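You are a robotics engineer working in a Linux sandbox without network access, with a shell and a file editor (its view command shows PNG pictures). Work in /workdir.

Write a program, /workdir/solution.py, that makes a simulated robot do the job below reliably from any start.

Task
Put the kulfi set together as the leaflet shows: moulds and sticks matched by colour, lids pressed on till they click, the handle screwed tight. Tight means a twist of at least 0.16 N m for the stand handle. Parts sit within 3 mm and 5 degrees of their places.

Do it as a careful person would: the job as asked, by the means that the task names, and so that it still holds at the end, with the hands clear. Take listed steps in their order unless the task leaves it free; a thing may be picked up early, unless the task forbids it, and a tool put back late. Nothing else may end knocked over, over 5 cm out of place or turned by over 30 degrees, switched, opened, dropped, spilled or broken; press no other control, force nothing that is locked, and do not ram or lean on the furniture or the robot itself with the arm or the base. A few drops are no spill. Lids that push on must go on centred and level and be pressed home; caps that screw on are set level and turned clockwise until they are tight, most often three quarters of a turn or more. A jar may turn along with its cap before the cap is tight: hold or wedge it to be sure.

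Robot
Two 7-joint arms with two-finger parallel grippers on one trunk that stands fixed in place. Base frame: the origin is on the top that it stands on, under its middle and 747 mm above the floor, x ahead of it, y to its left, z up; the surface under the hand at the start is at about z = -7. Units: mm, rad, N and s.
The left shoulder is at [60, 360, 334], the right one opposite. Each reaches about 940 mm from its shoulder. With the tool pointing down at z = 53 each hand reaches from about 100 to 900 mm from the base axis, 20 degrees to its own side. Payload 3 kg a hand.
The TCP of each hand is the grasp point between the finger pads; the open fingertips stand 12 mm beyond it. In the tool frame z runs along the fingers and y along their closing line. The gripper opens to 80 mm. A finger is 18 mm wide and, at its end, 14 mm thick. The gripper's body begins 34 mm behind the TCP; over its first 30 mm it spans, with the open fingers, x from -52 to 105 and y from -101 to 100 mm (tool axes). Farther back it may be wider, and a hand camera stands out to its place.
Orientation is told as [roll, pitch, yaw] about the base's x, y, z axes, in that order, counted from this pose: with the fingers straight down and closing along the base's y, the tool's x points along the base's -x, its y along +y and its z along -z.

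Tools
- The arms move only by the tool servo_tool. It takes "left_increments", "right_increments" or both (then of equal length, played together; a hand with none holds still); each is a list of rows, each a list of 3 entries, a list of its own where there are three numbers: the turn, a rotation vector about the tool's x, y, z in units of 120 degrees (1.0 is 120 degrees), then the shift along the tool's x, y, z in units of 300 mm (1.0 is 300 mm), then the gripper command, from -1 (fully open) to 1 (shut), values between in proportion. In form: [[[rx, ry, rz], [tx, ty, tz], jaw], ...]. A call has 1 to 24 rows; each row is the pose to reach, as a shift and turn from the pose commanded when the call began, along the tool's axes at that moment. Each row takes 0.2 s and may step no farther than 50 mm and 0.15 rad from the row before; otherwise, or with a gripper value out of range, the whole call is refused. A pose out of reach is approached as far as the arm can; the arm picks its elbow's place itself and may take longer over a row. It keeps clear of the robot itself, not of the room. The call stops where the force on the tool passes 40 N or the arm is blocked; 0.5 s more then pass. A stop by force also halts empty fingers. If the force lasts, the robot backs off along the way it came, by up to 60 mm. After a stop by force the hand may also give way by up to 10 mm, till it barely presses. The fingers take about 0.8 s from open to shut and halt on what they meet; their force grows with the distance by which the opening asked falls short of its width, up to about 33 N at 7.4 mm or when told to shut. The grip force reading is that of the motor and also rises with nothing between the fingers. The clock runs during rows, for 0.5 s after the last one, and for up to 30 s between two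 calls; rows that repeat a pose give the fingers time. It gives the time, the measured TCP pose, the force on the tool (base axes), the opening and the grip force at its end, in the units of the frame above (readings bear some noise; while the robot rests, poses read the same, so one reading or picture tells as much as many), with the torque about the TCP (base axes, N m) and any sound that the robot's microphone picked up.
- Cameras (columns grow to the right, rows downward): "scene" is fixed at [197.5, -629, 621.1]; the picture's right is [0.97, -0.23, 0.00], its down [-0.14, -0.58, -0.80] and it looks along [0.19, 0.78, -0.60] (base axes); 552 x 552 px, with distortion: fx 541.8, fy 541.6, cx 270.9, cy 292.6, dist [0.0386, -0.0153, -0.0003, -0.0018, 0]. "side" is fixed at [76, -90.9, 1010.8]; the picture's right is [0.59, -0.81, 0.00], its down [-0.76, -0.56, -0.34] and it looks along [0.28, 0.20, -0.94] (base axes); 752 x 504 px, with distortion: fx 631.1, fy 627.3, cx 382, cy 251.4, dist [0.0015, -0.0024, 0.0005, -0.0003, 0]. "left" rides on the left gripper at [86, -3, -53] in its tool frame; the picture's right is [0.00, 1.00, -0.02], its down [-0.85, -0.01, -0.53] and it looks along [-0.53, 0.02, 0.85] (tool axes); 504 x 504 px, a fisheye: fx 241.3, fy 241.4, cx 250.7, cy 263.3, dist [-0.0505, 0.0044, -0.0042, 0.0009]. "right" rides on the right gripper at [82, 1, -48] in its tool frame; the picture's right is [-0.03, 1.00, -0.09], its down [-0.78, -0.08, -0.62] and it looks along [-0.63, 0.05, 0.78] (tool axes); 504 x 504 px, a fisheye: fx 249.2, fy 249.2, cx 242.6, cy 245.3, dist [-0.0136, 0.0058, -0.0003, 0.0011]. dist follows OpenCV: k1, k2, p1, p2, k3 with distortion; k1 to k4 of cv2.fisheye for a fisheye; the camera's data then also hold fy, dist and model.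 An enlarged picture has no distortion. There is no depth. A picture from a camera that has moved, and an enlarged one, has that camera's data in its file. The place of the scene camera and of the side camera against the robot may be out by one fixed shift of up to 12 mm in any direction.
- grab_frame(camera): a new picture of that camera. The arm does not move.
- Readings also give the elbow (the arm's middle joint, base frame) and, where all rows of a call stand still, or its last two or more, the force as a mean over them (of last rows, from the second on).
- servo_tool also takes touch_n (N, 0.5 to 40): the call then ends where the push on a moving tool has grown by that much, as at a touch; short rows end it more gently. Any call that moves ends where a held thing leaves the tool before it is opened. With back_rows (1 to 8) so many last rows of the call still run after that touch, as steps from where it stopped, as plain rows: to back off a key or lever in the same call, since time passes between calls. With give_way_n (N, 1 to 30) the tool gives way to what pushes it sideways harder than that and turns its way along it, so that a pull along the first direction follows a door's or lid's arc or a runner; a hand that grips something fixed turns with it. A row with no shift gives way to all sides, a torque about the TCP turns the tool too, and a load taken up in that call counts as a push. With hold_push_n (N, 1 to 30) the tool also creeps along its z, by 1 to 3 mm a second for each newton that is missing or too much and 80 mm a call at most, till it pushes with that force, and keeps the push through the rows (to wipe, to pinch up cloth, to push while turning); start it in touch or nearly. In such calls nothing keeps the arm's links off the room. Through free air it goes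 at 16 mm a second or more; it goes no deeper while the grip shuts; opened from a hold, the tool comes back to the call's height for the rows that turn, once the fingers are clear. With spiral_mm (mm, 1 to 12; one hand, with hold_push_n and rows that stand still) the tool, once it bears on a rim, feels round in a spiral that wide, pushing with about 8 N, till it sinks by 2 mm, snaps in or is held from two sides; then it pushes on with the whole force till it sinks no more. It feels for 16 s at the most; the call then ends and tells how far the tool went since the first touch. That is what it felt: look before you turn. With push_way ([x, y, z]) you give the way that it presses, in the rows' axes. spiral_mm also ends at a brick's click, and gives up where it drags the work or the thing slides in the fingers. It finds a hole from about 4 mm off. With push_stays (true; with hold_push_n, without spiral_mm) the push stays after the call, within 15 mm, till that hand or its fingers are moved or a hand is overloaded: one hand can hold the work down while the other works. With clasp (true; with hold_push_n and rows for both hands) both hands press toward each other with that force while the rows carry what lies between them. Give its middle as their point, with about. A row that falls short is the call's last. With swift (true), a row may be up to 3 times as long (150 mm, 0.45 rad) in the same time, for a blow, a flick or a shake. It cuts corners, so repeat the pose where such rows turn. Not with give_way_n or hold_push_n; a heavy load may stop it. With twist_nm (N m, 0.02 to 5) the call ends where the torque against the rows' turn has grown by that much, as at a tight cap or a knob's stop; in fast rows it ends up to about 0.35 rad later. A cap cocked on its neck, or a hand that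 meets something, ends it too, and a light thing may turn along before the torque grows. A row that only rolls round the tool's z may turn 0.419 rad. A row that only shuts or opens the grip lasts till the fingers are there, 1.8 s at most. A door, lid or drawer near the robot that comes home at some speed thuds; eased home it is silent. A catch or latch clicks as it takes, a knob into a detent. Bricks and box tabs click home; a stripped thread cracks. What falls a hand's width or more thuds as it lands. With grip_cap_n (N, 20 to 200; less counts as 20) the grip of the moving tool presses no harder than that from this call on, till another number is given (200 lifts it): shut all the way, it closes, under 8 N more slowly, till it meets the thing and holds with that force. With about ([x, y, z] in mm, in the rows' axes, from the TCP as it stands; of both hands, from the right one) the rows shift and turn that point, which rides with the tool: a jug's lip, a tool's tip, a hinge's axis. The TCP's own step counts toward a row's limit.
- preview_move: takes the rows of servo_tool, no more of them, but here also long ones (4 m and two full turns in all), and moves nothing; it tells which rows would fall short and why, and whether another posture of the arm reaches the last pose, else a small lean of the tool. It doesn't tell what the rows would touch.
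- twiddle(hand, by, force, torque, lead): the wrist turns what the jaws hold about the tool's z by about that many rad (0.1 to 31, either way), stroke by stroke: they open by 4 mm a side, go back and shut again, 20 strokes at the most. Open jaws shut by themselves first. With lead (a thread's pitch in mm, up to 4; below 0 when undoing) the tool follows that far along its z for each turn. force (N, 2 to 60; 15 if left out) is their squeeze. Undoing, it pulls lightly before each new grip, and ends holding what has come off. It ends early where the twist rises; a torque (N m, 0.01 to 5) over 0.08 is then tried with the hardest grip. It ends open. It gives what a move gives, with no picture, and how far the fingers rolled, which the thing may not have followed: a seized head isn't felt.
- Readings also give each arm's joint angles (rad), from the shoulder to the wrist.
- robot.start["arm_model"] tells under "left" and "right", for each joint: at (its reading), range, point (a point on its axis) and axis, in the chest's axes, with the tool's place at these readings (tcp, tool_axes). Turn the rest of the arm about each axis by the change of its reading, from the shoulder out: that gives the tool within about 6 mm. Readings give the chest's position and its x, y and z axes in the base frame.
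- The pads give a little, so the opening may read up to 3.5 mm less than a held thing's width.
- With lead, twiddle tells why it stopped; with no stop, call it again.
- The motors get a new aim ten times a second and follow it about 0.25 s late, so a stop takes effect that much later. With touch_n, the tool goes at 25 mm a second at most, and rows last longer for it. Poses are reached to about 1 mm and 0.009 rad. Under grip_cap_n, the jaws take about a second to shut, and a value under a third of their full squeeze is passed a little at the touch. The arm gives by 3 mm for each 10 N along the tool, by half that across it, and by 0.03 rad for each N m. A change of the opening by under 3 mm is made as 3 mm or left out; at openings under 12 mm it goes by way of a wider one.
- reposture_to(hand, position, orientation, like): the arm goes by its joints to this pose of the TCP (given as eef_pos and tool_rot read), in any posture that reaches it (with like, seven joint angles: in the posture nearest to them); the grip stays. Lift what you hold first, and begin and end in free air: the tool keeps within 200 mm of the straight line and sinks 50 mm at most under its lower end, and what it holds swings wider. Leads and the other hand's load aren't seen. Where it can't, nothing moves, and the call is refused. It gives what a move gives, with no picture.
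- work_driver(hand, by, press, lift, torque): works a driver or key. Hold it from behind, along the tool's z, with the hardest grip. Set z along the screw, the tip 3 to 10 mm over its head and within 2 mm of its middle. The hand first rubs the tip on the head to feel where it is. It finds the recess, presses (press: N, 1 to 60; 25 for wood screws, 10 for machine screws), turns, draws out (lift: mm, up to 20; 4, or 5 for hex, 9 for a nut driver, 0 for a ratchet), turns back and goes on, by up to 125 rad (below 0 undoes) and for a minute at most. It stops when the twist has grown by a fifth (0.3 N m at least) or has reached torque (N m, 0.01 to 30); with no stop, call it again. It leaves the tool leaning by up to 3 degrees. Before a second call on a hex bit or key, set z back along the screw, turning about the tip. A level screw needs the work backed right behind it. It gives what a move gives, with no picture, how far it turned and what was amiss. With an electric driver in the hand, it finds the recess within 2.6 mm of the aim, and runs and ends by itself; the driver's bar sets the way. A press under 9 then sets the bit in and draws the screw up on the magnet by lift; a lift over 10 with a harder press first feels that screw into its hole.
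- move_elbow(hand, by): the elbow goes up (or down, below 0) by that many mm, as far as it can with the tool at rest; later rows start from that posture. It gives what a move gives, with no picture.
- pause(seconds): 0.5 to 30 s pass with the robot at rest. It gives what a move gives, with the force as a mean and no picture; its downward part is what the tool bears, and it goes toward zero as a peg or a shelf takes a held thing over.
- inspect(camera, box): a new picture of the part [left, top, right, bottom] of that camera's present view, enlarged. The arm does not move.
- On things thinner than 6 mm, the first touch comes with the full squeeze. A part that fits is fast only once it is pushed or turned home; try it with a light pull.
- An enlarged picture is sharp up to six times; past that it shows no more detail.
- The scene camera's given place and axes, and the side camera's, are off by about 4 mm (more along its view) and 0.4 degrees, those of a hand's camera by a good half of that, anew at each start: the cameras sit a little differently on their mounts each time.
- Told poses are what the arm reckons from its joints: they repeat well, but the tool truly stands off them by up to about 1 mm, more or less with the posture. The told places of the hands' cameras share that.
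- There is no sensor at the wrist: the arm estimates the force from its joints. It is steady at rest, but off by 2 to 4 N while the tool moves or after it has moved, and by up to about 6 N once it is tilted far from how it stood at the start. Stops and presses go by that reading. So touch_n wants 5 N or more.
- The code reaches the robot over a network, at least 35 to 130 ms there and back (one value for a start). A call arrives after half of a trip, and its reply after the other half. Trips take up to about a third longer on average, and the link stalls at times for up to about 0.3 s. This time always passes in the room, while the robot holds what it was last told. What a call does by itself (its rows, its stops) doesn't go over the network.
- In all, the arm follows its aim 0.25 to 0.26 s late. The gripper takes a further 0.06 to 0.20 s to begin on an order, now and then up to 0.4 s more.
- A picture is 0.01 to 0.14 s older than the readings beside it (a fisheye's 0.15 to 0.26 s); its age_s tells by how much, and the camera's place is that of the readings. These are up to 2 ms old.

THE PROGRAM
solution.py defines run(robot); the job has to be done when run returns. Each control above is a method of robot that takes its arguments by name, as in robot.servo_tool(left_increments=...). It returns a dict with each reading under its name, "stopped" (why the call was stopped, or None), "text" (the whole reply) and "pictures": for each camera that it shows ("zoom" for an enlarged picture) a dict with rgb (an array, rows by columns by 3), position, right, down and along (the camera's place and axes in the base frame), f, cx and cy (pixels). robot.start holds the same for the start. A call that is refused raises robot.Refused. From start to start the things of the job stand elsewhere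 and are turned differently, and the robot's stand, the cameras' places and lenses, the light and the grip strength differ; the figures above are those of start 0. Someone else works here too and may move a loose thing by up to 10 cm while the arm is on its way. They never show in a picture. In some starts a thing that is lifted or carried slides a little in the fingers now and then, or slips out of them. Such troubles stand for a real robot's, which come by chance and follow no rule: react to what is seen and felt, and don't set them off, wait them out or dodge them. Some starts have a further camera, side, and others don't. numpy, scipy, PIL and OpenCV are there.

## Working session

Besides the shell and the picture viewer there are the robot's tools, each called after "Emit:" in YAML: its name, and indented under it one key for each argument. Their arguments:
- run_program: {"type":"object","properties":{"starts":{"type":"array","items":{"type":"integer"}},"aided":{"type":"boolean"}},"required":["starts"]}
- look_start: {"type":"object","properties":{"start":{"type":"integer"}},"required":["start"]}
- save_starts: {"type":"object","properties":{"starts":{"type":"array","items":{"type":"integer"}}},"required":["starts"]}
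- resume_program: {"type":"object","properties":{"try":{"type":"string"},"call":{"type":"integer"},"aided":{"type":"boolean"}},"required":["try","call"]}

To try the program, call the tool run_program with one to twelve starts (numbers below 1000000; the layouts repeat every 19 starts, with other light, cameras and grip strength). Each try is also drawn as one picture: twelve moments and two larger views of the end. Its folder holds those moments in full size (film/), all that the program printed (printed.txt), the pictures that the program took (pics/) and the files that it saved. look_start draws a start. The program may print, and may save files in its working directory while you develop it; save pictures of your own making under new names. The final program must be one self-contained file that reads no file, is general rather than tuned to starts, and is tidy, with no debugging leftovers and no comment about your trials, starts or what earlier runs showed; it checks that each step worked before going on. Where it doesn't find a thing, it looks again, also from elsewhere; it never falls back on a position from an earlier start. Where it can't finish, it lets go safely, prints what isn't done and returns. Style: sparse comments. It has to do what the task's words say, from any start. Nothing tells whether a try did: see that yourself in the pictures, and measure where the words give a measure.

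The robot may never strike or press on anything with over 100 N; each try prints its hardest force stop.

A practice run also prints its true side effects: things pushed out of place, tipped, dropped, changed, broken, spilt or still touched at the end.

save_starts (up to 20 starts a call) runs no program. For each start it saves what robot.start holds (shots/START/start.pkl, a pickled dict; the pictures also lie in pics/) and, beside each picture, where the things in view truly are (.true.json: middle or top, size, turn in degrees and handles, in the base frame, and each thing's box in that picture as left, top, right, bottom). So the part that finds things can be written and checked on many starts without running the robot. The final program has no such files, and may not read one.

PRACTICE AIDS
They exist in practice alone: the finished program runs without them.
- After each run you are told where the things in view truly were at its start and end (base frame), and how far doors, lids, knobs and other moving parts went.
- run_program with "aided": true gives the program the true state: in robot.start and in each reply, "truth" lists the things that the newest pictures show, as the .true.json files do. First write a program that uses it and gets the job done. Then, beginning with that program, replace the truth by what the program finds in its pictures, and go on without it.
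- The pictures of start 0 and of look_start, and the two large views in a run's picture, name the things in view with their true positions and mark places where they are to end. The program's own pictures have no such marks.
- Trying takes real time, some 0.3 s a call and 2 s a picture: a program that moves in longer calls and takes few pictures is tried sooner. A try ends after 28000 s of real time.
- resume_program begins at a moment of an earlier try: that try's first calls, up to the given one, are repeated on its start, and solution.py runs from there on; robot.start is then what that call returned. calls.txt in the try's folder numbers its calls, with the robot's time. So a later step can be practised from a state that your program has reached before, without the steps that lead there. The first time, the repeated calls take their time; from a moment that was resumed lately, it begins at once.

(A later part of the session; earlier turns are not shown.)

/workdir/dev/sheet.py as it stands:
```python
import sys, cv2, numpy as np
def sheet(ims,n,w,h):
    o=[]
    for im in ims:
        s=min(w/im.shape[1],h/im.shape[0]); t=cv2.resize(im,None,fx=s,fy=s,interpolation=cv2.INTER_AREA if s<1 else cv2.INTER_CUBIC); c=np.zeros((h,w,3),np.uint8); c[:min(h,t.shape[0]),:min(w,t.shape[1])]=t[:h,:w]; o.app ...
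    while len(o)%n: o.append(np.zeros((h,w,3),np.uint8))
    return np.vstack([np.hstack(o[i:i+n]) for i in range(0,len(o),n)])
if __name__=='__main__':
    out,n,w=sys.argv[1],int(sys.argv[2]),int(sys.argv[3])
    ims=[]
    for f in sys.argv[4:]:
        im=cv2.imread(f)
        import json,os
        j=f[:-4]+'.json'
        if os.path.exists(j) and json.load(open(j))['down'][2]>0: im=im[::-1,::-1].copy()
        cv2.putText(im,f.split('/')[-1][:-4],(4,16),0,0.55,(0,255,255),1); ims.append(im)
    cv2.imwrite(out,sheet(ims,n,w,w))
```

```bash
cd /workdir && cat dev/e_job.py dev/z_debug.py
```

```text
class Job:
    """The state of the table, and the steps of the assembly."""

    MOST_TROUBLES = 25
    EASY = 7.0
    HOVER = {"handle": 25, "mould": 25, "lid": 38, "stick": 14}

    def __init__(self, robot):
        self.robot = robot
        self.arms = [Arm(robot, "left"), Arm(robot, "right")]
        self.parked = set()
        self.stand = None
        self.middle = np.array([300.0, 0.0, 0.0])
        self.loose, self.sockets, self.views = [], [], []
        self.attempt, self.failures = [], []

    # Getting about

    def bodies(self):
        if not self.views:
            return [Body("unknown", None, 1, self.middle)]
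        return self.stand.solids() + self.loose + self.sockets

    def travel(self, arm, place, axes):
        """Takes the hand up and over everything, to the pose or to the lowest safe place above it."""
        arm.raise_elbow()
        relief = Relief(self.middle, self.bodies())
        points = np.vstack(arm.surface(80) + ((arm.held.hull(),) if arm.held else ()))
        change = arm.chain.inverse(place[None], axes[None])[0][0] - arm.joints
        places, turns = arm.chain.forward(arm.joints + np.outer(np.linspace(0, 1, 41), change))[:2]
        safe = places[:, 2] + relief.headroom(places[:, None] + points @ turns.swapaxes(1, 2))
        pace = max(np.linalg.norm(np.diff(places, axis=0), axis=1).max() / 36,
                   np.linalg.norm(rotvec(turns[1:] @ turns[:-1].swapaxes(1, 2)), axis=1).max() / 0.13)
        first, last = max(arm.place[2], safe.max()), max(place[2], safe.max())
        shares = eased(int(1.5 * (40 * pace + abs(last - first) / 100)) + 2)
        places, turns = arm.chain.forward(arm.joints + np.outer(shares, change))[:2]
        places[:, 2] = first + shares * (last - first)
        self.parked.discard(arm)
        arm.follow(arm.line(np.r_[arm.place[:2], first], arm.axes, 30))
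        arm.follow(list(zip(places, turns)))
        arm.move(np.r_[place[:2], max(place[2], safe[-1])], axes, 30)

    def park(self, arm):
        if arm not in self.parked:
            x, y, _ = arm.chain.shoulder
            aside = arm.outward * max(arm.outward * self.middle[1] + 430, 330)
            self.travel(arm, np.array([x + np.sqrt(480 ** 2 - min((aside - y) ** 2, 1e5)), aside, 300]), TOOL_DOWN)
            self.parked.add(arm)

    def bring(self, arm, place, axes):
        for other in self.arms:
            if other is not arm:
                self.park(other)
        self.travel(arm, np.array(place, float), axes)

    # Looking

    def overview(self, arm):
        view = arm.look()
        view.mask_hand([arm.carried(view.tool)] if arm.held else [])
        return view

    def bounds(self):
        return (130, self.middle[0] + 300), (self.middle[1] - 600, self.middle[1] + 600)

    def spot_stand(self, views):
        """Finds the stand in these pictures. Tells whether it did."""
        moves = freedom([3, 3, 0.5 if self.stand else 10], [0, 0, 0.04])
        fits = [fit_outline(view, search_stand(view, self.bounds(), self.stand), moves) for view in views]
        fits = [fit for fit in fits if fit[1] > 0.6 and sorted(fit[0].colours) == sorted(2 * RING_COLOURS)]
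        if fits:
            self.stand = max(fits, key=lambda fit: fit[1])[0]
        return bool(fits)

    def find_stand(self):
        for ahead, aside in ((420, 200), (480, 300), (380, 140)):
            views = []
            for arm in sorted(self.arms, key=lambda arm: arm.outward * arm.place[1]):
                self.travel(arm, np.array([ahead, arm.outward * aside, 280.0]), tool_axes(0, 0.35))
                views.append(self.overview(arm))
            if self.spot_stand(views):
                self.middle = self.stand.foot
                return
        raise Trouble("the stand is nowhere to be seen")

    def vantage_poses(self, arm, count):
        """Tool poses from which the camera sees the stand in ways as different as can be."""
        yaw, pitch, distance = (v.ravel() for v in np.meshgrid(np.radians(np.arange(0, 360, 15)),
                                                               [-0.15, 0.2, 0.45], [200, 300]))
        axes = np.array([tool_axes(*angles) for angles in zip(yaw, pitch)])
        places = self.stand.centre - distance[:, None] * (axes @ arm.eye_axes[:, 2]) - axes @ arm.eye
        points = places[:, None] + np.vstack(arm.surface(80)) @ axes.swapaxes(1, 2)
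        relief = Relief(self.middle, self.bodies())
        places[:, 2] += np.maximum(relief.headroom(points), 0)
        joints, ease = arm.chain.inverse(places, axes)
        rows = np.flatnonzero((ease > 0.3) & relief.admits(points))
        traits = np.c_[axes.reshape(-1, 9), 3 * pitch, distance / 80][rows]
        chosen = [0]
        while len(chosen) < count:
            chosen.append(np.linalg.norm(traits[:, None] - traits[chosen], axis=2).min(1).argmax())
        return [(places[row], axes[row]) for row in sorted(rows[chosen], key=lambda row: joints[row, 6])]

    def calibrate(self):
        """Measures the stand's place and size, and the errors of the hand cameras' given places."""
        sightings = []
        for arm in self.arms:
            for pose in self.vantage_poses(arm, 6):
                self.bring(arm, *pose)
                rough, _ = fit_outline(arm.look(), self.stand, freedom([6, 6, 8], [0, 0, 0.03]))
                view = arm.zoom(rough)
                stand, quality = fit_outline(view, rough, freedom([2, 2, 3], [0.02] * 3))
                if quality > 0.6:
                    self.stand = rough
                    sightings.append((self.arms.index(arm), view, stand.ring_centres()))
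        if min(Counter(sighting[0] for sighting in sightings)[index] for index in range(2)) < 3:
            raise Trouble("the stand's rings can't be made out")
        self.stand, errors = adjust(self.stand, sightings)
        self.middle = self.stand.foot
        for arm, error in zip(self.arms, errors):
            arm.eye_error = error

    def wanted(self):
        """How many parts of each kind and colour have to lie about."""
        counts = Counter((kind, self.stand.seat(kind, ring).colour) for kind in ORDER for ring in self.stand.vacant(kind))
        return counts - Counter((arm.held.kind, arm.held.colour) for arm in self.arms if arm.held)

    def survey(self):
        """Looks over the whole table and finds the stand and the loose parts."""
        views = []
        for ahead, offsets in ((70, (390, 240, 90)), (170, (430, 300, 160, 30))):
            for arm in sorted(self.arms, key=lambda arm: arm in self.parked):
                for offset in offsets[::-1] if arm not in self.parked else offsets:
                    place = [max(self.middle[0], 310) + ahead, self.middle[1] + arm.outward * offset, 260]
                    self.bring(arm, place, tool_axes(0, 0.35))
                    if not arm.held and arm.opening < 80:
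                        arm.set_jaws(80)
                    views.append(self.overview(arm))
            if self.spot_stand(views):
                self.loose = find_parts(views, self.wanted(), self.stand, self.bounds())
                self.views = views
                if len(self.loose) == sum(self.wanted().values()):
                    break
        if self.views is not views:
            raise Trouble("the stand is nowhere to be seen")
        self.sockets += [Body("socket", None, part.scale, part.foot) for part in self.loose
                         if part.kind == "stick" and part.upright]

    def locate(self, arm, part, error, view=None):
        """Measures a part that stands free from close by."""
        view = view or arm.zoom(part)
        blockers = [body for body in self.bodies() if np.linalg.norm(body.centre - part.centre) > 10]
        blockers += [arm.carried(view.tool)] if arm.held else []
        lean = 0.02 if part.kind == "stick" else 0.003
        found, quality = fit_outline(view, part, freedom([error, error, error / 2], [lean, lean, 0]), blockers)
        if quality < 0.5:
            raise Trouble(f"the {part} is not where it was")
        return found

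    def locate_stand(self, arm, view, error):
        held = [arm.carried(view.tool)] if arm.held else []
        stand, quality = fit_outline(view, self.stand, freedom([error, error, 0], [0, 0, error / 60]), held + self.loose)
        if quality < 0.5:
            raise Trouble("the stand is not where it was")
        self.stand = stand

    def locate_held(self, arm):
        """Measures how the part sits in the fingers."""
        view = arm.zoom(arm.carried(arm.measured))
        place, axes = view.tool
        moves = freedom([1.0, 0.3, 2.5], [0.008, 0.04, 0.0], axes)
        part, quality = fit_outline(view, arm.carried(view.tool), moves, pivot=place + arm.grip.depth * axes[:, 2])
        if quality >= 0.4:
            arm.attach(part, view.tool)

    # Handling

    def seats(self, part):
        seats = (self.stand.seat(part.kind, ring) for ring in self.stand.vacant(part.kind))
        return {seat: 0.0 for seat in seats if seat.colour == part.colour}

    def free_spots(self, part):
        """Flat places, away from other things, where the part can be set down."""
        x, y, z = self.middle
        grid = ground_grid(((150, x + 190), (y - 420, y + 420)), 2, z)
        spots = grid[roughness(self.views, grid, part.radii[0] + 13) < 0.035]
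        spots = spots[(spots[:, 0] > 190) & (spots[:, 0] < x + 150) & (np.abs(spots[:, 1] - y) < 380)]
        others = [body for body in self.bodies() if body is not part]
        room = np.min([np.linalg.norm(spots[:, None, :2] - body.hull()[:, :2], axis=2).min(1) for body in others], axis=0)
        room[np.linalg.norm((spots - self.stand.foot)[:, :2], axis=1) < self.stand.solids()[0].radius] = 0
        chosen = []
        while len(chosen) < 16 and room.max(initial=0) > part.radius + 8:
            chosen.append(spots[room.argmax()])
            room[np.linalg.norm(spots - chosen[-1], axis=1) < 45] = 0
        return [part.at(spot + UP * TRAY_FLOOR / 2) for spot in chosen]

    def choose(self, kind):
        """The easiest transfer of a part of this kind, by way of a stopover where no arm can do it in one go."""
        planner = Planner(self.arms, self.middle, self.bodies(), self.failures)
        parts = [part for part in self.loose if part.kind == kind]
        seats = {part.colour: self.seats(part) for part in parts}
        plans = [planner.transfer(part, seats[part.colour], True) for part in parts]
        if not plans:
            raise Trouble(f"no further {kind} is to be seen")
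        if min(plan.cost for plan in plans) > self.EASY:
            plans += [planner.transfer(part, planner.stopovers(self.free_spots(part), seats[part.colour]), False)
                      for part in parts]
        best = min(plans, key=lambda plan: plan.cost)
        if best.cost == np.inf:
            raise Trouble(f"no {kind} can be reached")
        return best

    def fetch(self, plan):
        arm, grip, part = plan.arm, plan.grip, plan.part
        self.attempt = [(arm, plan.start)]
        self.bring(arm, plan.start.place, plan.start.axes)
        arm.set_jaws(grip.width + GRASP_PLAY)

        def grasp_pose():
            rotation = turn(swing(plan.part.axis, part.axis))
            return part.foot + rotation @ (plan.start.place - plan.part.foot), rotation @ plan.start.axes

        arm.look()
        part = self.locate(arm, part, 4)
        place, axes = grasp_pose()
        hover = part.hull()[:, 2].max() + FINGERTIP + 18
        arm.move(np.r_[place[:2], arm.place[2]], axes)
        if arm.place[2] > hover + 1 and arm.feel(np.r_[place[:2], hover]):
            raise Trouble(f"the hand met something above the {part}")
        arm.settle()
        part = self.locate(arm, part, 2)
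        place, axes = grasp_pose()
        arm.move(np.r_[place[:2], arm.place[2]], axes)
        if part.kind == "lid" and grip.final:
            if not arm.feel(place - 5 * UP, 6, gentle=11) or arm.place[2] > place[2] + 3:
                raise Trouble("the fingertips did not land on the lid")
            part = part.at(part.foot + UP * (arm.place[2] + 0.5 - place[2]), part.axis)
            arm.move(arm.place + 0.5 * UP)
        elif arm.feel(place, gentle=4):
            raise Trouble(f"the hand met something beside the {part}")
        arm.set_jaws(0)
        if not -5 < arm.width - grip.width < 2.5:
            arm.set_jaws(grip.width + GRASP_PLAY)
            raise Trouble(f"the fingers missed the {part}")
        self.loose.remove(plan.part)
        arm.grip = grip
        arm.attach(part, arm.measured)
        arm.held = arm.held.at(arm.held.foot * [1, 0, 1], unit(arm.held.axis * [1, 0, 1]))
        arm.move(arm.place + 40 * (part.axis if part.upright else UP), step=12)

    def align(self, arm, goal):
        """Brings the held part in line above `goal`. Gives the tool's place once the part is down there."""
        axes = turn(swing(arm.carried().axis, goal.axis)) @ arm.axes
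        place = goal.foot - axes @ arm.held.foot
        arm.move(place + UP * (arm.carried().foot - goal.foot)[2], axes, 10)
        return place

    def release(self, arm):
        part, arm.held = arm.carried(arm.measured), None
        arm.set_jaws(arm.grip.width + RELEASE_PLAY)
        arm.move(np.r_[arm.place[:2], part.hull()[:, 2].max() + FINGERTIP + 25], step=15)
        return part

    def deliver(self, arm):
        planner = Planner(self.arms, self.middle, self.bodies(), self.failures)
        seats = self.seats(arm.held)
        options = [planner.delivery(arm, seats if arm.grip.final else {})]
        if options[0][0] > 4:
            options.append(planner.delivery(arm, planner.stopovers(self.free_spots(arm.held), seats)))
        cost, goal, end = min(options, key=lambda option: option[0])
        if cost == np.inf:
            raise Trouble(f"there is no place for the {arm.held}")
        self.attempt = [(arm, end)]
        self.bring(arm, end.place, end.axes)
        if goal in seats:
            self.fit_in(arm, self.stand.ring_at(goal))
        else:
            self.set_down(arm, goal)

    def set_down(self, arm, spot):
        arm.look()
        self.locate_held(arm)
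        if arm.feel(self.align(arm, spot) + 25 * UP):
            raise Trouble(f"something is in the way of the {spot}")
        arm.settle()
        self.locate_held(arm)
        place = self.align(arm, spot)
        if not arm.feel(place - 8 * UP, 6, gentle=16) or arm.place[2] > place[2] + 6:
            raise Trouble(f"the {spot} found no flat place")
        arm.move(arm.place + 0.3 * UP)
        part = self.release(arm)
        self.loose.append(part.at(part.foot))

    def target(self, arm, kind, ring):
        """The seat of the held part, measured on what it goes into."""
        below = {"lid": "mould", "stick": "lid"}.get(kind)
        if not below:
            self.locate_stand(arm, arm.zoom(self.stand), 1.5)
            return self.stand.seat(kind, ring)
        seat, host = self.stand.seat(kind, ring), self.stand.seat(below, ring)
        found = self.locate(arm, host, 1.5)
        return seat.at(seat.foot + (found.top - host.top) * [1, 1, 0])

    def fit_in(self, arm, ring):
        kind = arm.held.kind
        self.locate_stand(arm, arm.look(), 4)
        self.locate_held(arm)
        seat = self.stand.seat(kind, ring)
        depth = self.stand.scale * (ENTRY_HEIGHT[kind] - SEAT_HEIGHT[kind])
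        hover = self.align(arm, seat) + UP * (depth + self.HOVER[kind])
        if arm.place[2] > hover[2] + 1 and arm.feel(hover):
            raise Trouble(f"something is in the way of the {seat}")
        for _ in range(3):
            arm.settle()
            self.locate_held(arm)
            place = self.align(arm, self.target(arm, kind, ring))
            if self.push_home(arm, place, depth):
                break
            arm.move(np.r_[arm.place[:2], hover[2]], step=15)
        else:
            raise Trouble(f"the {seat} does not go in")
        if kind == "handle":
            self.screw_tight(arm)
        else:
            self.release(arm)
        self.stand.fitted.add((kind, ring))
        self.locate_stand(arm, arm.look(), 4)
        self.locate(arm, self.stand.seat(kind, ring), 2)

    def push_home(self, arm, place, depth):
        """Lowers the held part into its seat by touch. Tells whether it got there."""
        kind = arm.held.kind
        if not arm.feel(place - 5 * UP, 6, gentle=min(depth, 8) + 11):
            return False
        short = arm.place[2] - place[2]
        if kind == "handle":
            return short < depth - 3
        if kind == "lid":
            if short > depth + 3:
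                return False
            for force in (26, 34):
                arm.feel(arm.place - 19 * UP, force, gentle=19)
                if "snap" in arm.reply["text"]:
                    return True
            return False
        if kind == "stick" and short < depth - 8:
            arm.feel(place - 10 * UP, 14, gentle=19)
            short = arm.place[2] - place[2]
        return short < 2.5

    def screw_tight(self, arm):
        arm.held = None
        for _ in range(4):
            arm.read(self.robot.twiddle(hand=arm.side, by=12, force=20, torque=0.28, lead=1.25))
            arm.place, arm.axes = arm.measured
            arm.opening = arm.width
            if arm.reply["stopped"]:
                break
        arm.move(arm.place + 45 * UP, step=15)

    def assemble(self):
        self.survey()
        for kind in ORDER:
            while self.stand.vacant(kind):
                loaded = [arm for arm in self.arms if arm.held]
                if loaded:
                    self.deliver(loaded[0])
                else:
                    self.fetch(self.choose(kind))

    def run(self):
        self.find_stand()
        self.calibrate()
        for _ in range(self.MOST_TROUBLES):
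            try:
                self.assemble()
                break
            except Trouble as trouble:
                print(f"Looking again: {trouble}.")
                self.failures, self.attempt = self.failures + self.attempt, []
        for arm in self.arms:
            self.park(arm)


def run(robot):
    Job(robot).run()


# ---------------------------------------------------------------- debug wrappers (never in the final file)
import pickle, time, traceback
np.set_printoptions(suppress=True, precision=1, linewidth=200)
_D = dict(n=0, t=0.0, log=[], rec=[], job=None, truth=None)
def _log(*a): _D['log'].append(f"[{_D['n']} {_D['t']:.0f}s] " + ' '.join(str(x) for x in a))
def _plain(o):
    if isinstance(o, Body): return ('B', o.kind, o.colour, o.scale, o.foot, o.axis)
    if isinstance(o, Stand): return ('S', o.foot, o.axes, o.scale, o.colours, set(o.fitted))
    if isinstance(o, View): return ('V', o._n, o._pic, o.position, o.axes, o.tool, o.opening, o._grey)
    if isinstance(o, (list, tuple)): return [_plain(x) for x in o]
    return o
class _Spy:
    def __init__(s, r): s._r = r; s.start = r.start; s.Refused = r.Refused
    def __getattr__(s, name):
        f = getattr(s._r, name)
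        def call(**kw):
            r = f(**kw); _D['n'] += 1; _D['t'] = r.get('time', _D['t'])
            if r.get('truth'): _D['truth'] = r['truth']
            heard = [l for l in r['text'].split('\n') if 'heard' in l or 'rolled' in l or 'out of reach' in l]
            if 'out of reach' in r['text'] or name == 'move_elbow': heard += [r[k + '_joint angles'] for k in ('left', 'right')] + [r[k + '_eef_pos'] for k in ('left', 'right')]
            st = r.get('stopped')
            if heard or (st and 'as much as was asked' not in st): _log('  !!', name, st, heard)
            return r
        return call
_vi = View.__init__
def _view_init(s, picture, position, axes, tool, opening, grey):
    _vi(s, picture, position, axes, tool, opening, grey); s._n = _D['n']; s._grey = grey
    s._pic = {k: v for k, v in picture.items() if k != 'rgb'}
View.__init__ = _view_init
def _true(b):
    T = [t for t in _D['truth'] or [] if t['name'].endswith(b.kind if isinstance(b, Body) else 'stand')]
    if not T: return ''
    t = min(T, key=lambda t: np.linalg.norm(np.array(t['centre']) - b.centre)); d = b.centre - t['centre']
    return f" err{d if isinstance(b, Body) else d[:2]} tt{t['tilt']}" if np.linalg.norm(d[:2]) < 20 else ''
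_fit = fit_outline
def fit_outline(view, thing, moves, blockers=(), pivot=None):
    out, q = _fit(view, thing, moves, blockers, pivot)
    who = traceback.extract_stack()[-2].name
    _D['rec'].append(('fit', who, _plain([view, thing, moves, blockers, pivot, out, q]), _D['truth']))
    ex = f"tilt{np.degrees(np.linalg.norm(swing(thing.axis, out.axis))):.1f}/{np.degrees(np.arccos(min(1,out.axis[2]))):.1f}" if isinstance(out, Body) else f"yaw{np.degrees(out.yaw - thing.yaw):.1f}"
    _log('  fit', who, thing if isinstance(thing, Body) else 'stand', f"q{q:.2f} d{out.centre - thing.centre} {ex}{_true(out)}")
    return out, q
def _wrap(cls, name, before=None, after=None):
    f = getattr(cls, name)
    def g(s, *a, **k):
        if before: before(s, *a, **k)
        t0 = time.process_time(); r = f(s, *a, **k); _D['cpu'] = time.process_time() - t0
        if after: after(s, r, *a, **k)
        return r
    setattr(cls, name, g)
_wrap(Arm, 'feel', after=lambda s, r, place, force=8, gentle=0: (r or gentle) and _log('  feel', force, 'touch' if r else 'free', 'left over', s.measured[0] - place, 'F', np.array(s.reply[s.side + '_contact_force'])))
_wrap(Arm, 'set_jaws', after=lambda s, r, o: o == 0 and _log('  width', s.width, 'q', np.round(s.joints, 2).tolist()))
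_wrap(Job, 'choose', after=lambda s, p, kind: _log('PLAN', p.part, p.part.foot, f'az{p.part.axis[2]:.2f}', p.arm.side, f"lean{np.degrees(p.grip.lean):.0f} w{p.grip.width:.1f} cost{p.cost:.1f}/{p.start.cost:.1f} cpu{_D['cpu']:.0f}"))
_wrap(Job, 'fit_in', before=lambda s, arm, ring: _log(' SEAT', arm.held, ring, 'q', np.round(arm.joints, 2).tolist()))
_wrap(Job, 'set_down', before=lambda s, arm, spot: _log(' STAGE', arm.held, spot.foot, 'q', np.round(arm.joints, 2).tolist()))
_wrap(Job, 'calibrate', after=lambda s, r: _log('CALIB', s.stand.foot, f"dia{178 * s.stand.scale:.1f} yaw{np.degrees(s.stand.yaw):.1f}", *[np.r_[a.eye_error[:3], 1000 * a.eye_error[3:]] for a in s.arms]))
def _surveyed(s, r):
    _D['rec'].append(('survey', '', _plain([s.views, s.stand, s.loose, dict(s.wanted()), s.middle]), _D['truth']))
    _log('SURVEY', len(s.views), 'views', len(s.loose), 'of', sum(s.wanted().values()), 'stand', s.stand.foot, '|', ' '.join(f"{p.colour[0]}{p.kind[0]}{'' if p.upright else '~'}{p.centre[0]:.0f},{p.centre[1]:.0f}" for p in s.loose))
_wrap(Job, 'survey', after=_surveyed)
_adj = adjust
def adjust(stand, sightings):
    _D['rec'].append(('adjust', '', _plain([stand, sightings]), _D['truth'])); return _adj(stand, sightings)
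def _trouble_init(s, m): Exception.__init__(s, m); _log('TROUBLE', m)
Trouble.__init__ = _trouble_init
Job.MOST_TROUBLES = _MOST
_run = run
def run(robot):
    try: _run(_Spy(robot))
    except Exception: _log(traceback.format_exc()); print(traceback.format_exc()[-700:])
    finally:
        open('log.txt', 'w').write('\n'.join(_D['log']) + '\n'); pickle.dump(_D['rec'], open('rec.pkl', 'wb'))
        print('calls', _D['n'], 'time', _D['t'])
```

```bash
cd /workdir && cat dev/rec.py dev/shape.py; for s in 0 5; do echo == $s; grep -v "fit \|feel " runs/012_start$s/log.txt | cut -c1-260; done; ls runs/012_start0 runs/012_start0/film
```

```text
# offline access to rec.pkl of debug runs
import sys,glob,pickle; sys.path.insert(0,'/workdir/dev')
import clean; from clean import *
from sheet import sheet
np.set_printoptions(suppress=True,precision=2,linewidth=200)
import json,functools
@functools.cache
def index(run):
    o={}
    for f in sorted(glob.glob(f'{run}/pics/*.json')):
        if 'true' not in f: d=json.load(open(f)); o[key(d)]=f[:-4]+'png'
    return o
def key(d): return tuple(round(float(x),3) for x in [*d['position'],d['f'],d['cx'],d.get('age_s',0)])
def image(run,pic):
    return cv2.imread(index(run)[key(pic)])[...,::-1].copy()
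def build(run,o):
    if isinstance(o,tuple) and o and o[0]=='B': return Body(*o[1:])
    if isinstance(o,tuple) and o and o[0]=='S':
        s=Stand(o[1],0,o[3],o[4]); s.axes=o[2]; s.fitted=o[5]; return s
    if isinstance(o,tuple) and o and o[0]=='V':
        pic=dict(o[2]); pic['rgb']=cv2.imdecode(pic['enc'],1) if 'enc' in pic else image(run,pic)
        v=View(pic,*o[3:]); v.n=o[1]; v.raw=pic['rgb']; return v
    if isinstance(o,list): return [build(run,x) for x in o]
    return o
def records(run,typ=None,who=None,kind=None,n=None):
    for t,w,data,truth in pickle.load(open(f'{run}/rec.pkl','rb')):
        if typ and t!=typ or who and w not in who.split(','): continue
        if kind and (data[1][1] if data[1][0]=='B' else 'stand')!=kind: continue
        if n and data[0][1] not in n: continue
        yield w,build(run,data),truth
def overlay(view,things,blockers=(),label='',k=2,cols=((0,255,0),(0,0,255),(255,255,0))):
    im=view.raw[...,::-1].astype(np.float32); im=np.clip(255*(im/max(np.percentile(im,98),60))**0.8,0,255).astype(np.uint8)
    im=cv2.resize(im,None,fx=k,fy=k,interpolation=cv2.INTER_CUBIC)
    for i,t in enumerate(things):
        p,_,_=t.outline(view.position); p=p[view.shows(p,t.solids(),blockers)]
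        for u,v in (view.project(p)+.5)*k-.5: cv2.circle(im,(int(round(u)),int(round(v))),2,cols[i%len(cols)],-1)
    im=im[::-1,::-1].copy(); cv2.putText(im,f'{view.n} {label}',(6,36),0,1.2,(0,255,255),2); return im
if __name__=='__main__':
    # rec.py run n1,n2,.. [ncols width]
    run=sys.argv[1]; ns=[int(x) for x in sys.argv[2].split(',')]; ims=[]
    for w,(v,thing,moves,bl,pivot,out,q),truth in records(run,'fit',n=ns):
        ims.append(overlay(v,[out],bl,f'{w} q{q:.2f}'))
    n,w=(int(sys.argv[3]),int(sys.argv[4])) if len(sys.argv)>3 else (3,520)
    cv2.imwrite('my/a.png',sheet(ims,min(n,len(ims)),w,w))
# shape.py kind runs... : fits profile vertices to recorded zooms, poses tied to the truth
from rec import *
kind=sys.argv[1]; data=[]
for run in sys.argv[2:]:
    for w,(v,thing,moves,bl,pivot,out,q),truth in records(run,'fit',kind=kind):
        T=[t for t in truth or [] if t['name'].endswith(kind) and np.linalg.norm(t['centre']-out.centre)<8]
        if q>0.45 and v.fisheye is None and out.upright: data.append([v,out,bl,np.array(T[0]['centre']) if T else None,w,run])
data=data[::max(1,len(data)//70)]
print(len(data),'views',sum(d[3] is not None for d in data))
nP=len(PROFILES[kind]); P0=np.array(PROFILES[kind]+CIRCLES.get(kind,[]),float); P=P0.copy()
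for it,blur in enumerate([.6,.5,.4,.3,.25,.2,.2,.2]):
    PROFILES[kind]=[tuple(p) for p in P[:nP]]
    if len(P)>nP: CIRCLES[kind]=[tuple(p) for p in P[nP:]]
    sig=np.full(P.shape,1.5); sig[0,1]=1e-3; sig[nP-1,1]=0.02
    H=np.diag(1/sig.ravel()**2); g=H@(P0-P).ravel(); sup=np.zeros(len(P)); cnt=np.zeros(len(P)); keep=[]
    for d in data:
        v,b,bl,c=d[:4]; b=d[1]=b.at(b.foot,b.axis)
        pts,nrm,off,wt=v.edges(b,bl,1.5)
        tr=wt*np.exp(-.5*(off/blur)**2); k=tr.argmax(1); r=np.arange(len(pts)); tr,off=tr[r,k],off[r,k]
        lv=(pts-b.foot)@b.axis; rad=pts-b.foot-lv[:,None]*b.axis; rz=np.c_[np.linalg.norm(rad,axis=1),lv]/b.scale
        W=(np.linalg.norm(rz[:,None]-P,axis=2)<1e-4).astype(float); on=W.any(1)
        sup+=W.T@(tr>.15); cnt+=W.sum(0)
        for j in range(nP): W[~on,j]=np.interp(rz[~on,1],P[:nP,1],np.eye(nP)[j])
        Js=(W[:,:,None]*np.c_[(unit(rad)*nrm).sum(1),nrm@b.axis][:,None]*b.scale).reshape(len(pts),-1)
        Jp=np.c_[nrm,np.cross(pts-b.centre,nrm)[:,:2]]; w=tr/.4**2
        pr=np.diag(np.r_[[1/.6**2 if c is not None else 1e-2]*3,[1/(.02 if 'held' in d[4] or kind=='stick' else .004)**2]*2]); pm=np.r_[c-b.centre if c is not None else np.zeros(3),swing(b.axis,UP)[:2]]
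        A=(Jp.T*w)@Jp+pr; B=(Jp.T*w)@Js; a=(Jp.T*w)@off+pr@pm
        H+=(Js.T*w)@Js-B.T@np.linalg.solve(A,B); g+=(Js.T*w)@off-B.T@np.linalg.solve(A,a); keep.append((A,B,a))
    dP=np.linalg.solve(H,g); P+=dP.reshape(-1,2)
    for j in range(1,nP): P[j,1]=max(P[j,1],P[j-1,1]+.02)
    for d,(A,B,a) in zip(data,keep):
        x=np.linalg.solve(A,a-B@dP); d[1]=d[1].moved(x[:3],np.r_[x[3:],0],d[1].centre)
sd=np.sqrt(np.diag(np.linalg.inv(H))).reshape(-1,2)
for j in range(len(P)): print(P0[j],'->',P[j],'+-',sd[j],'support %.2f of %d'%(sup[j]/max(cnt[j],1),cnt[j]))
for run in sys.argv[2:]:
    E=np.array([d[1].centre-d[3] for d in data if d[3] is not None and d[5]==run])
    if len(E): print(run,len(E),E.mean(0),E.std(0))
== 0
[93 122s] CALIB [299.7 173.3  -7. ] dia178.3 yaw14.0 [ 0.7 -2.5  0.8 -2.8  2.2 -3. ] [ 0.9  2.3  2.1  2.5 -0.4 -0.5]
[126 157s] SURVEY 6 views 19 of 19 stand [299.7 173.1  -7.2] | bh463,388 pm413,418 pm252,530 ym263,433 ym272,309 gm385,516 gm360,349 wl234,-183 wl258,-114 wl258,-31 wl330,-199 wl342,-27 wl346,-90 ps458,-9 ys453,-47 gs451,-135 gs444,-220 ps453,-89 ys452,-44
[126 157s] PLAN blue handle [463.1 388.2  -3.2] az1.00 left lean0 w33.2 cost4.2/0.1 cpu2
[140 180s]   width 32.9 q [-0.26, 0.17, 0.16, 2.7, -0.09, 0.28, -0.01]
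[144 186s]  STAGE blue handle [402.  261.3  -5. ] q [-0.06, -0.3, 0.39, 2.85, 0.2, 0.58, -0.12]
[156 201s] PLAN blue handle [402.5 261.2  -7.5] az1.00 right lean0 w33.2 cost0.1/0.1 cpu0
[173 229s]   width 32.9 q [1.03, 0.83, 0.05, 1.51, -0.05, 0.8, 0.83]
[177 236s]  SEAT blue handle None q [0.93, 0.33, 0.22, 2.08, -0.1, 0.74, 0.04]
[187 296s]   !! twiddle None ['fingers rolled: 12.008']
[188 339s]   !! twiddle None ['fingers rolled: 12.008']
[189 374s]   !! twiddle the twist at the wrist rose to the torque asked for ['fingers rolled: 3.037']
[193 377s] PLAN green mould [385.  515.8  -3.2] az1.00 left lean12 w42.6 cost0.5/0.2 cpu2
[210 404s]   width 39.1 q [-0.43, 0.13, -0.02, 2.7, -0.01, 0.51, -0.04]
[214 412s]  SEAT green mould 5 q [0.13, -0.39, 0.51, 2.62, 0.31, 1.08, 0.28]
[229 431s] PLAN pink mould [412.6 418.1  -3.2] az1.00 left lean12 w42.6 cost1.0/0.7 cpu2
[242 449s]   width 39.1 q [-0.27, 0.12, 0.1, 2.72, -0.09, 0.5, -0.08]
[246 457s]  SEAT pink mould 0 q [-0.05, -0.54, 0.5, 2.76, 0.54, 1.0, 0.97]
[261 476s] PLAN pink mould [252.5 530.3  -3.2] az1.00 left lean24 w42.6 cost1.5/0.4 cpu1
[274 495s]   width 38.8 q [-0.6, 0.0, -0.14, 2.88, 0.03, 0.67, 0.02]
[279 507s]  SEAT pink mould 3 q [0.62, -0.76, 0.48, 2.92, -0.06, 1.1, -1.11]
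[294 526s] PLAN yellow mould [263.  432.5  -3.2] az1.00 left lean36 w42.6 cost3.3/0.6 cpu1
[309 546s]   width 39.1 q [-0.17, 0.04, -0.12, 2.86, -0.11, 0.87, -0.05]
[313 555s]  SEAT yellow mould 1 q [-0.05, -0.68, 0.17, 2.95, 0.8, 1.16, 0.94]
[328 573s] PLAN yellow mould [272.  308.8  -3.2] az1.00 right lean-24 w42.6 cost6.5/1.3 cpu1
[347 608s]   width 39.7 q [0.75, 0.96, 0.56, 1.44, -0.07, 0.94, -1.84]
[351 618s]  SEAT yellow mould 4 q [0.33, 0.01, 0.71, 2.32, 0.58, 0.78, -1.72]
[366 637s] PLAN green mould [360.5 348.8  -3.2] az1.00 right lean36 w42.6 cost8.1/1.5 cpu3
[380 660s]   !! servo_tool stopped in row 1 (right hand): the arm was blocked (forearm on something outside); the commanded pose is now the measured one []
[380 660s] TROUBLE the hand met something beside the green mould
[417 708s] SURVEY 6 views 13 of 13 stand [300.6 173.7  -7.2] | gm361,349 wl234,-183 wl258,-114 wl258,-31 wl342,-27 wl346,-90 wl330,-199 ps458,-8 ps452,-91 ys453,-47 gs451,-135 gs444,-220 ys452,-45
[417 708s] PLAN green mould [360.7 348.9  -3.2] az1.00 right lean-36 w42.6 cost9.5/2.5 cpu3
[435 746s]   width 39.4 q [0.95, 0.92, 0.24, 1.5, 0.74, 0.44, -1.54]
[440 760s]  SEAT green mould 2 q [0.97, 0.76, 0.37, 1.16, -0.1, 1.86, -2.87]
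[463 792s] TROUBLE the green mould does not go in
[498 836s] SURVEY 6 views 12 of 12 stand [300.5 173.6  -7.2] | wl234,-183 wl342,-30 wl346,-90 wl258,-114 wl258,-31 wl330,-199 ps458,-8 ps452,-90 ys453,-48 gs444,-218 ys446,-173 gs450,-133
[506 864s]  SEAT green mould 2 q [1.1, 0.74, 0.16, 1.16, 0.01, 1.86, -2.94]
[529 896s] TROUBLE the green mould does not go in
[564 940s] SURVEY 6 views 12 of 12 stand [300.4 173.9  -7.2] | wl234,-183 wl258,-115 wl346,-90 wl342,-30 wl330,-199 wl258,-31 ps458,-8 ps452,-90 ys453,-47 ys446,-173 gs443,-218 gs450,-133
[572 967s]  SEAT green mould 2 q [1.22, 0.74, -0.02, 1.15, 0.1, 1.87, -2.99]
[595 998s] TROUBLE the green mould does not go in
== 5
[94 125s] CALIB [344.1 122.3  -0.3] dia176.2 yaw41.3 [-2.3  0.9  3.7 -1.8 -0.7  1.3] [-0.3  2.8 -0.5  4.7 -0.5 -0.6]
[127 160s] SURVEY 6 views 19 of 19 stand [343.2 121.8  -0.3] | bh393,370 pm234,395 pm225,287 ym315,307 ym199,494 gm289,468 wl242,-150 wl246,-226 wl262,-42 wl322,-82 wl362,-165 wl354,-230 ps437,-48 ps437,-129 ys434,-212 ys435,-88 gs438,-172 gs436,-255 gm332,401
[127 160s] PLAN blue handle [393.4 369.6   3.7] az1.00 left lean0 w32.9 cost0.3/0.3 cpu0
[140 178s]   width 32.4 q [-0.0, 0.01, -0.03, 2.92, -0.0, 0.21, -0.03]
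[144 185s]  SEAT blue handle None q [0.44, -0.26, 0.28, 2.81, 0.13, 0.58, -0.05]
[154 234s]   !! twiddle None ['fingers rolled: 12.008']
[155 281s]   !! twiddle the twist at the wrist rose to the torque asked for ['fingers rolled: 8.552']
[159 284s] PLAN yellow mould [315.2 307.    3.7] az1.00 left lean24 w42.1 cost0.9/0.4 cpu2
[173 303s]   width 39.1 q [0.1, -0.0, 0.12, 2.86, -0.04, 0.7, -0.02]
[177 311s]  SEAT yellow mould 4 q [0.38, -0.05, 0.39, 2.29, 0.06, 1.31, 0.08]
[192 330s] PLAN green mould [332.2 401.    3.7] az1.00 left lean24 w42.1 cost0.9/0.4 cpu1
[206 348s]   width 38.9 q [-0.08, 0.02, -0.06, 2.82, -0.01, 0.72, -0.0]
[210 356s]  SEAT green mould 5 q [0.22, -0.11, 0.3, 2.39, 0.39, 1.16, 0.69]
[225 375s] PLAN green mould [288.7 467.9   3.7] az1.00 left lean24 w42.1 cost1.6/0.4 cpu1
[238 393s]   width 39.1 q [-0.24, -0.02, -0.2, 2.89, -0.04, 0.7, -0.01]
[243 406s]  SEAT green mould 2 q [0.76, -0.65, 0.22, 2.91, -0.36, 0.91, -1.33]
[258 424s] PLAN yellow mould [198.8 494.3   3.7] az1.00 left lean48 w42.1 cost1.8/0.8 cpu1
[273 448s]   width 38.9 q [-0.39, 0.13, -0.36, 2.78, 0.06, 1.07, -0.04]
[277 456s]  SEAT yellow mould 1 q [0.05, -0.34, 0.13, 2.7, 0.78, 1.36, 0.67]
[292 474s] PLAN pink mould [225.3 286.9   3.7] az1.00 left lean48 w42.1 cost6.2/0.8 cpu1
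[306 494s]   width 38.9 q [0.16, 0.11, 0.23, 2.82, -0.02, 1.06, 0.03]
[310 506s]  SEAT pink mould 3 q [0.56, -0.1, 0.59, 2.43, -0.52, 1.45, -0.58]
[325 524s] PLAN pink mould [234.2 394.5   3.7] az1.00 left lean36 w42.1 cost7.0/1.6 cpu3
[340 547s]   width 38.9 q [-0.1, -0.06, -0.08, 2.97, -0.04, 0.86, -0.01]
[344 558s]  SEAT pink mould 0 q [0.27, 0.0, 0.3, 2.24, -0.05, 1.52, -0.07]
[359 577s] PLAN white lid [262.  -41.7   3.7] az1.00 left lean0 w13.9 cost0.4/0.0 cpu0
[374 598s]   width 13.1 q [0.74, 0.42, 0.27, 2.51, -0.5, 0.25, 0.3]
[378 605s]  SEAT white lid 4 q [0.39, -0.18, 0.41, 2.65, 0.12, 0.66, -0.08]
[390 621s]   !! servo_tool stopped in row 15 (left hand): the force on the tool changed by as much as was asked; the commanded pose now lies on the row's line, as far along as the tool got ['heard: snap']
[395 626s] PLAN white lid [322.4 -81.9   3.7] az1.00 right lean0 w13.9 cost0.4/0.0 cpu0
[415 659s]   width 12.8 q [0.69, 0.32, 0.07, 2.74, -0.22, 0.09, 0.32]
[419 667s]  SEAT white lid 1 q [0.76, 0.35, 0.37, 1.98, -0.17, 0.84, 0.04]
[430 681s]   !! servo_tool stopped in row 13 (right hand): the force on the tool changed by as much as was asked; the commanded pose now lies on the row's line, as far along as the tool got ['heard: snap']
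[435 686s] PLAN white lid [ 361.7 -165.5    3.7] az1.00 right lean0 w13.9 cost0.5/0.1 cpu0
[450 708s]   width 13.0 q [0.49, 0.29, 0.04, 2.8, -0.21, 0.06, 0.61]
[454 716s]  SEAT white lid 0 q [0.64, 0.38, 0.39, 1.94, -0.19, 0.85, -0.04]
[483 761s] TROUBLE the white lid does not go in
[517 797s] SURVEY 6 views 9 of 9 stand [342.8 121.8  -0.4] | wl242,-150 wl246,-226 wl354,-231 ps437,-49 ps437,-128 ys434,-213 ys435,-87 gs438,-173 gs436,-255
[524 815s]  SEAT white lid 5 q [0.61, 0.26, 0.34, 2.12, -0.12, 0.78, 0.88]
[553 858s] TROUBLE the white lid does not go in
[586 891s] SURVEY 6 views 9 of 9 stand [342.8 121.9  -0.5] | wl242,-150 wl246,-226 wl354,-233 ps437,-47 ps437,-129 ys435,-213 ys435,-87 gs438,-172 gs436,-254
[593 909s]  SEAT white lid 2 q [0.66, 0.21, 0.5, 2.2, -0.15, 0.76, -0.97]
[622 952s] TROUBLE the white lid does not go in
[656 990s] SURVEY 6 views 9 of 9 stand [342.7 122.3  -0.5] | wl242,-150 wl246,-226 wl354,-233 ps437,-49 ps436,-128 ys434,-213 ys435,-87 gs438,-172 gs436,-255
[663 1010s]  SEAT white lid 3 q [0.71, 0.06, 0.37, 2.37, -0.03, 0.71, -2.17]
[680 1030s]   !! servo_tool stopped in row 12 (right hand): the force on the tool changed by as much as was asked; the commanded pose now lies on the row's line, as far along as the tool got ['heard: snap']
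[685 1034s] PLAN white lid [ 353.9 -232.6    3.5] az1.00 left lean0 w13.9 cost0.5/0.1 cpu0
[692 1055s]   !! servo_tool None ['left hand out of reach, approached as far as the arm can: row 15 (row 15: the arm would meet the other arm; short by 24.0 mm and 0.017 rad)', [0.585, 0.368, 0.389, 1.707, -0.173, 1.096, 0.681], [0.12, -0.164, -0.056, 2.344, -
[692 1055s] TROUBLE the left arm fell short
runs/012_start0:
calls.txt
film
film.png
log.txt
pics
printed.txt
rec.pkl
solution.py

runs/012_start0/film:
00_0s.png
01_27s.png
02_70s.png
03_100s.png
04_127s.png
05_183s.png
06_232s.png
07_442s.png
08_545s.png
09_676s.png
10_936s.png
11_1013s.png
```

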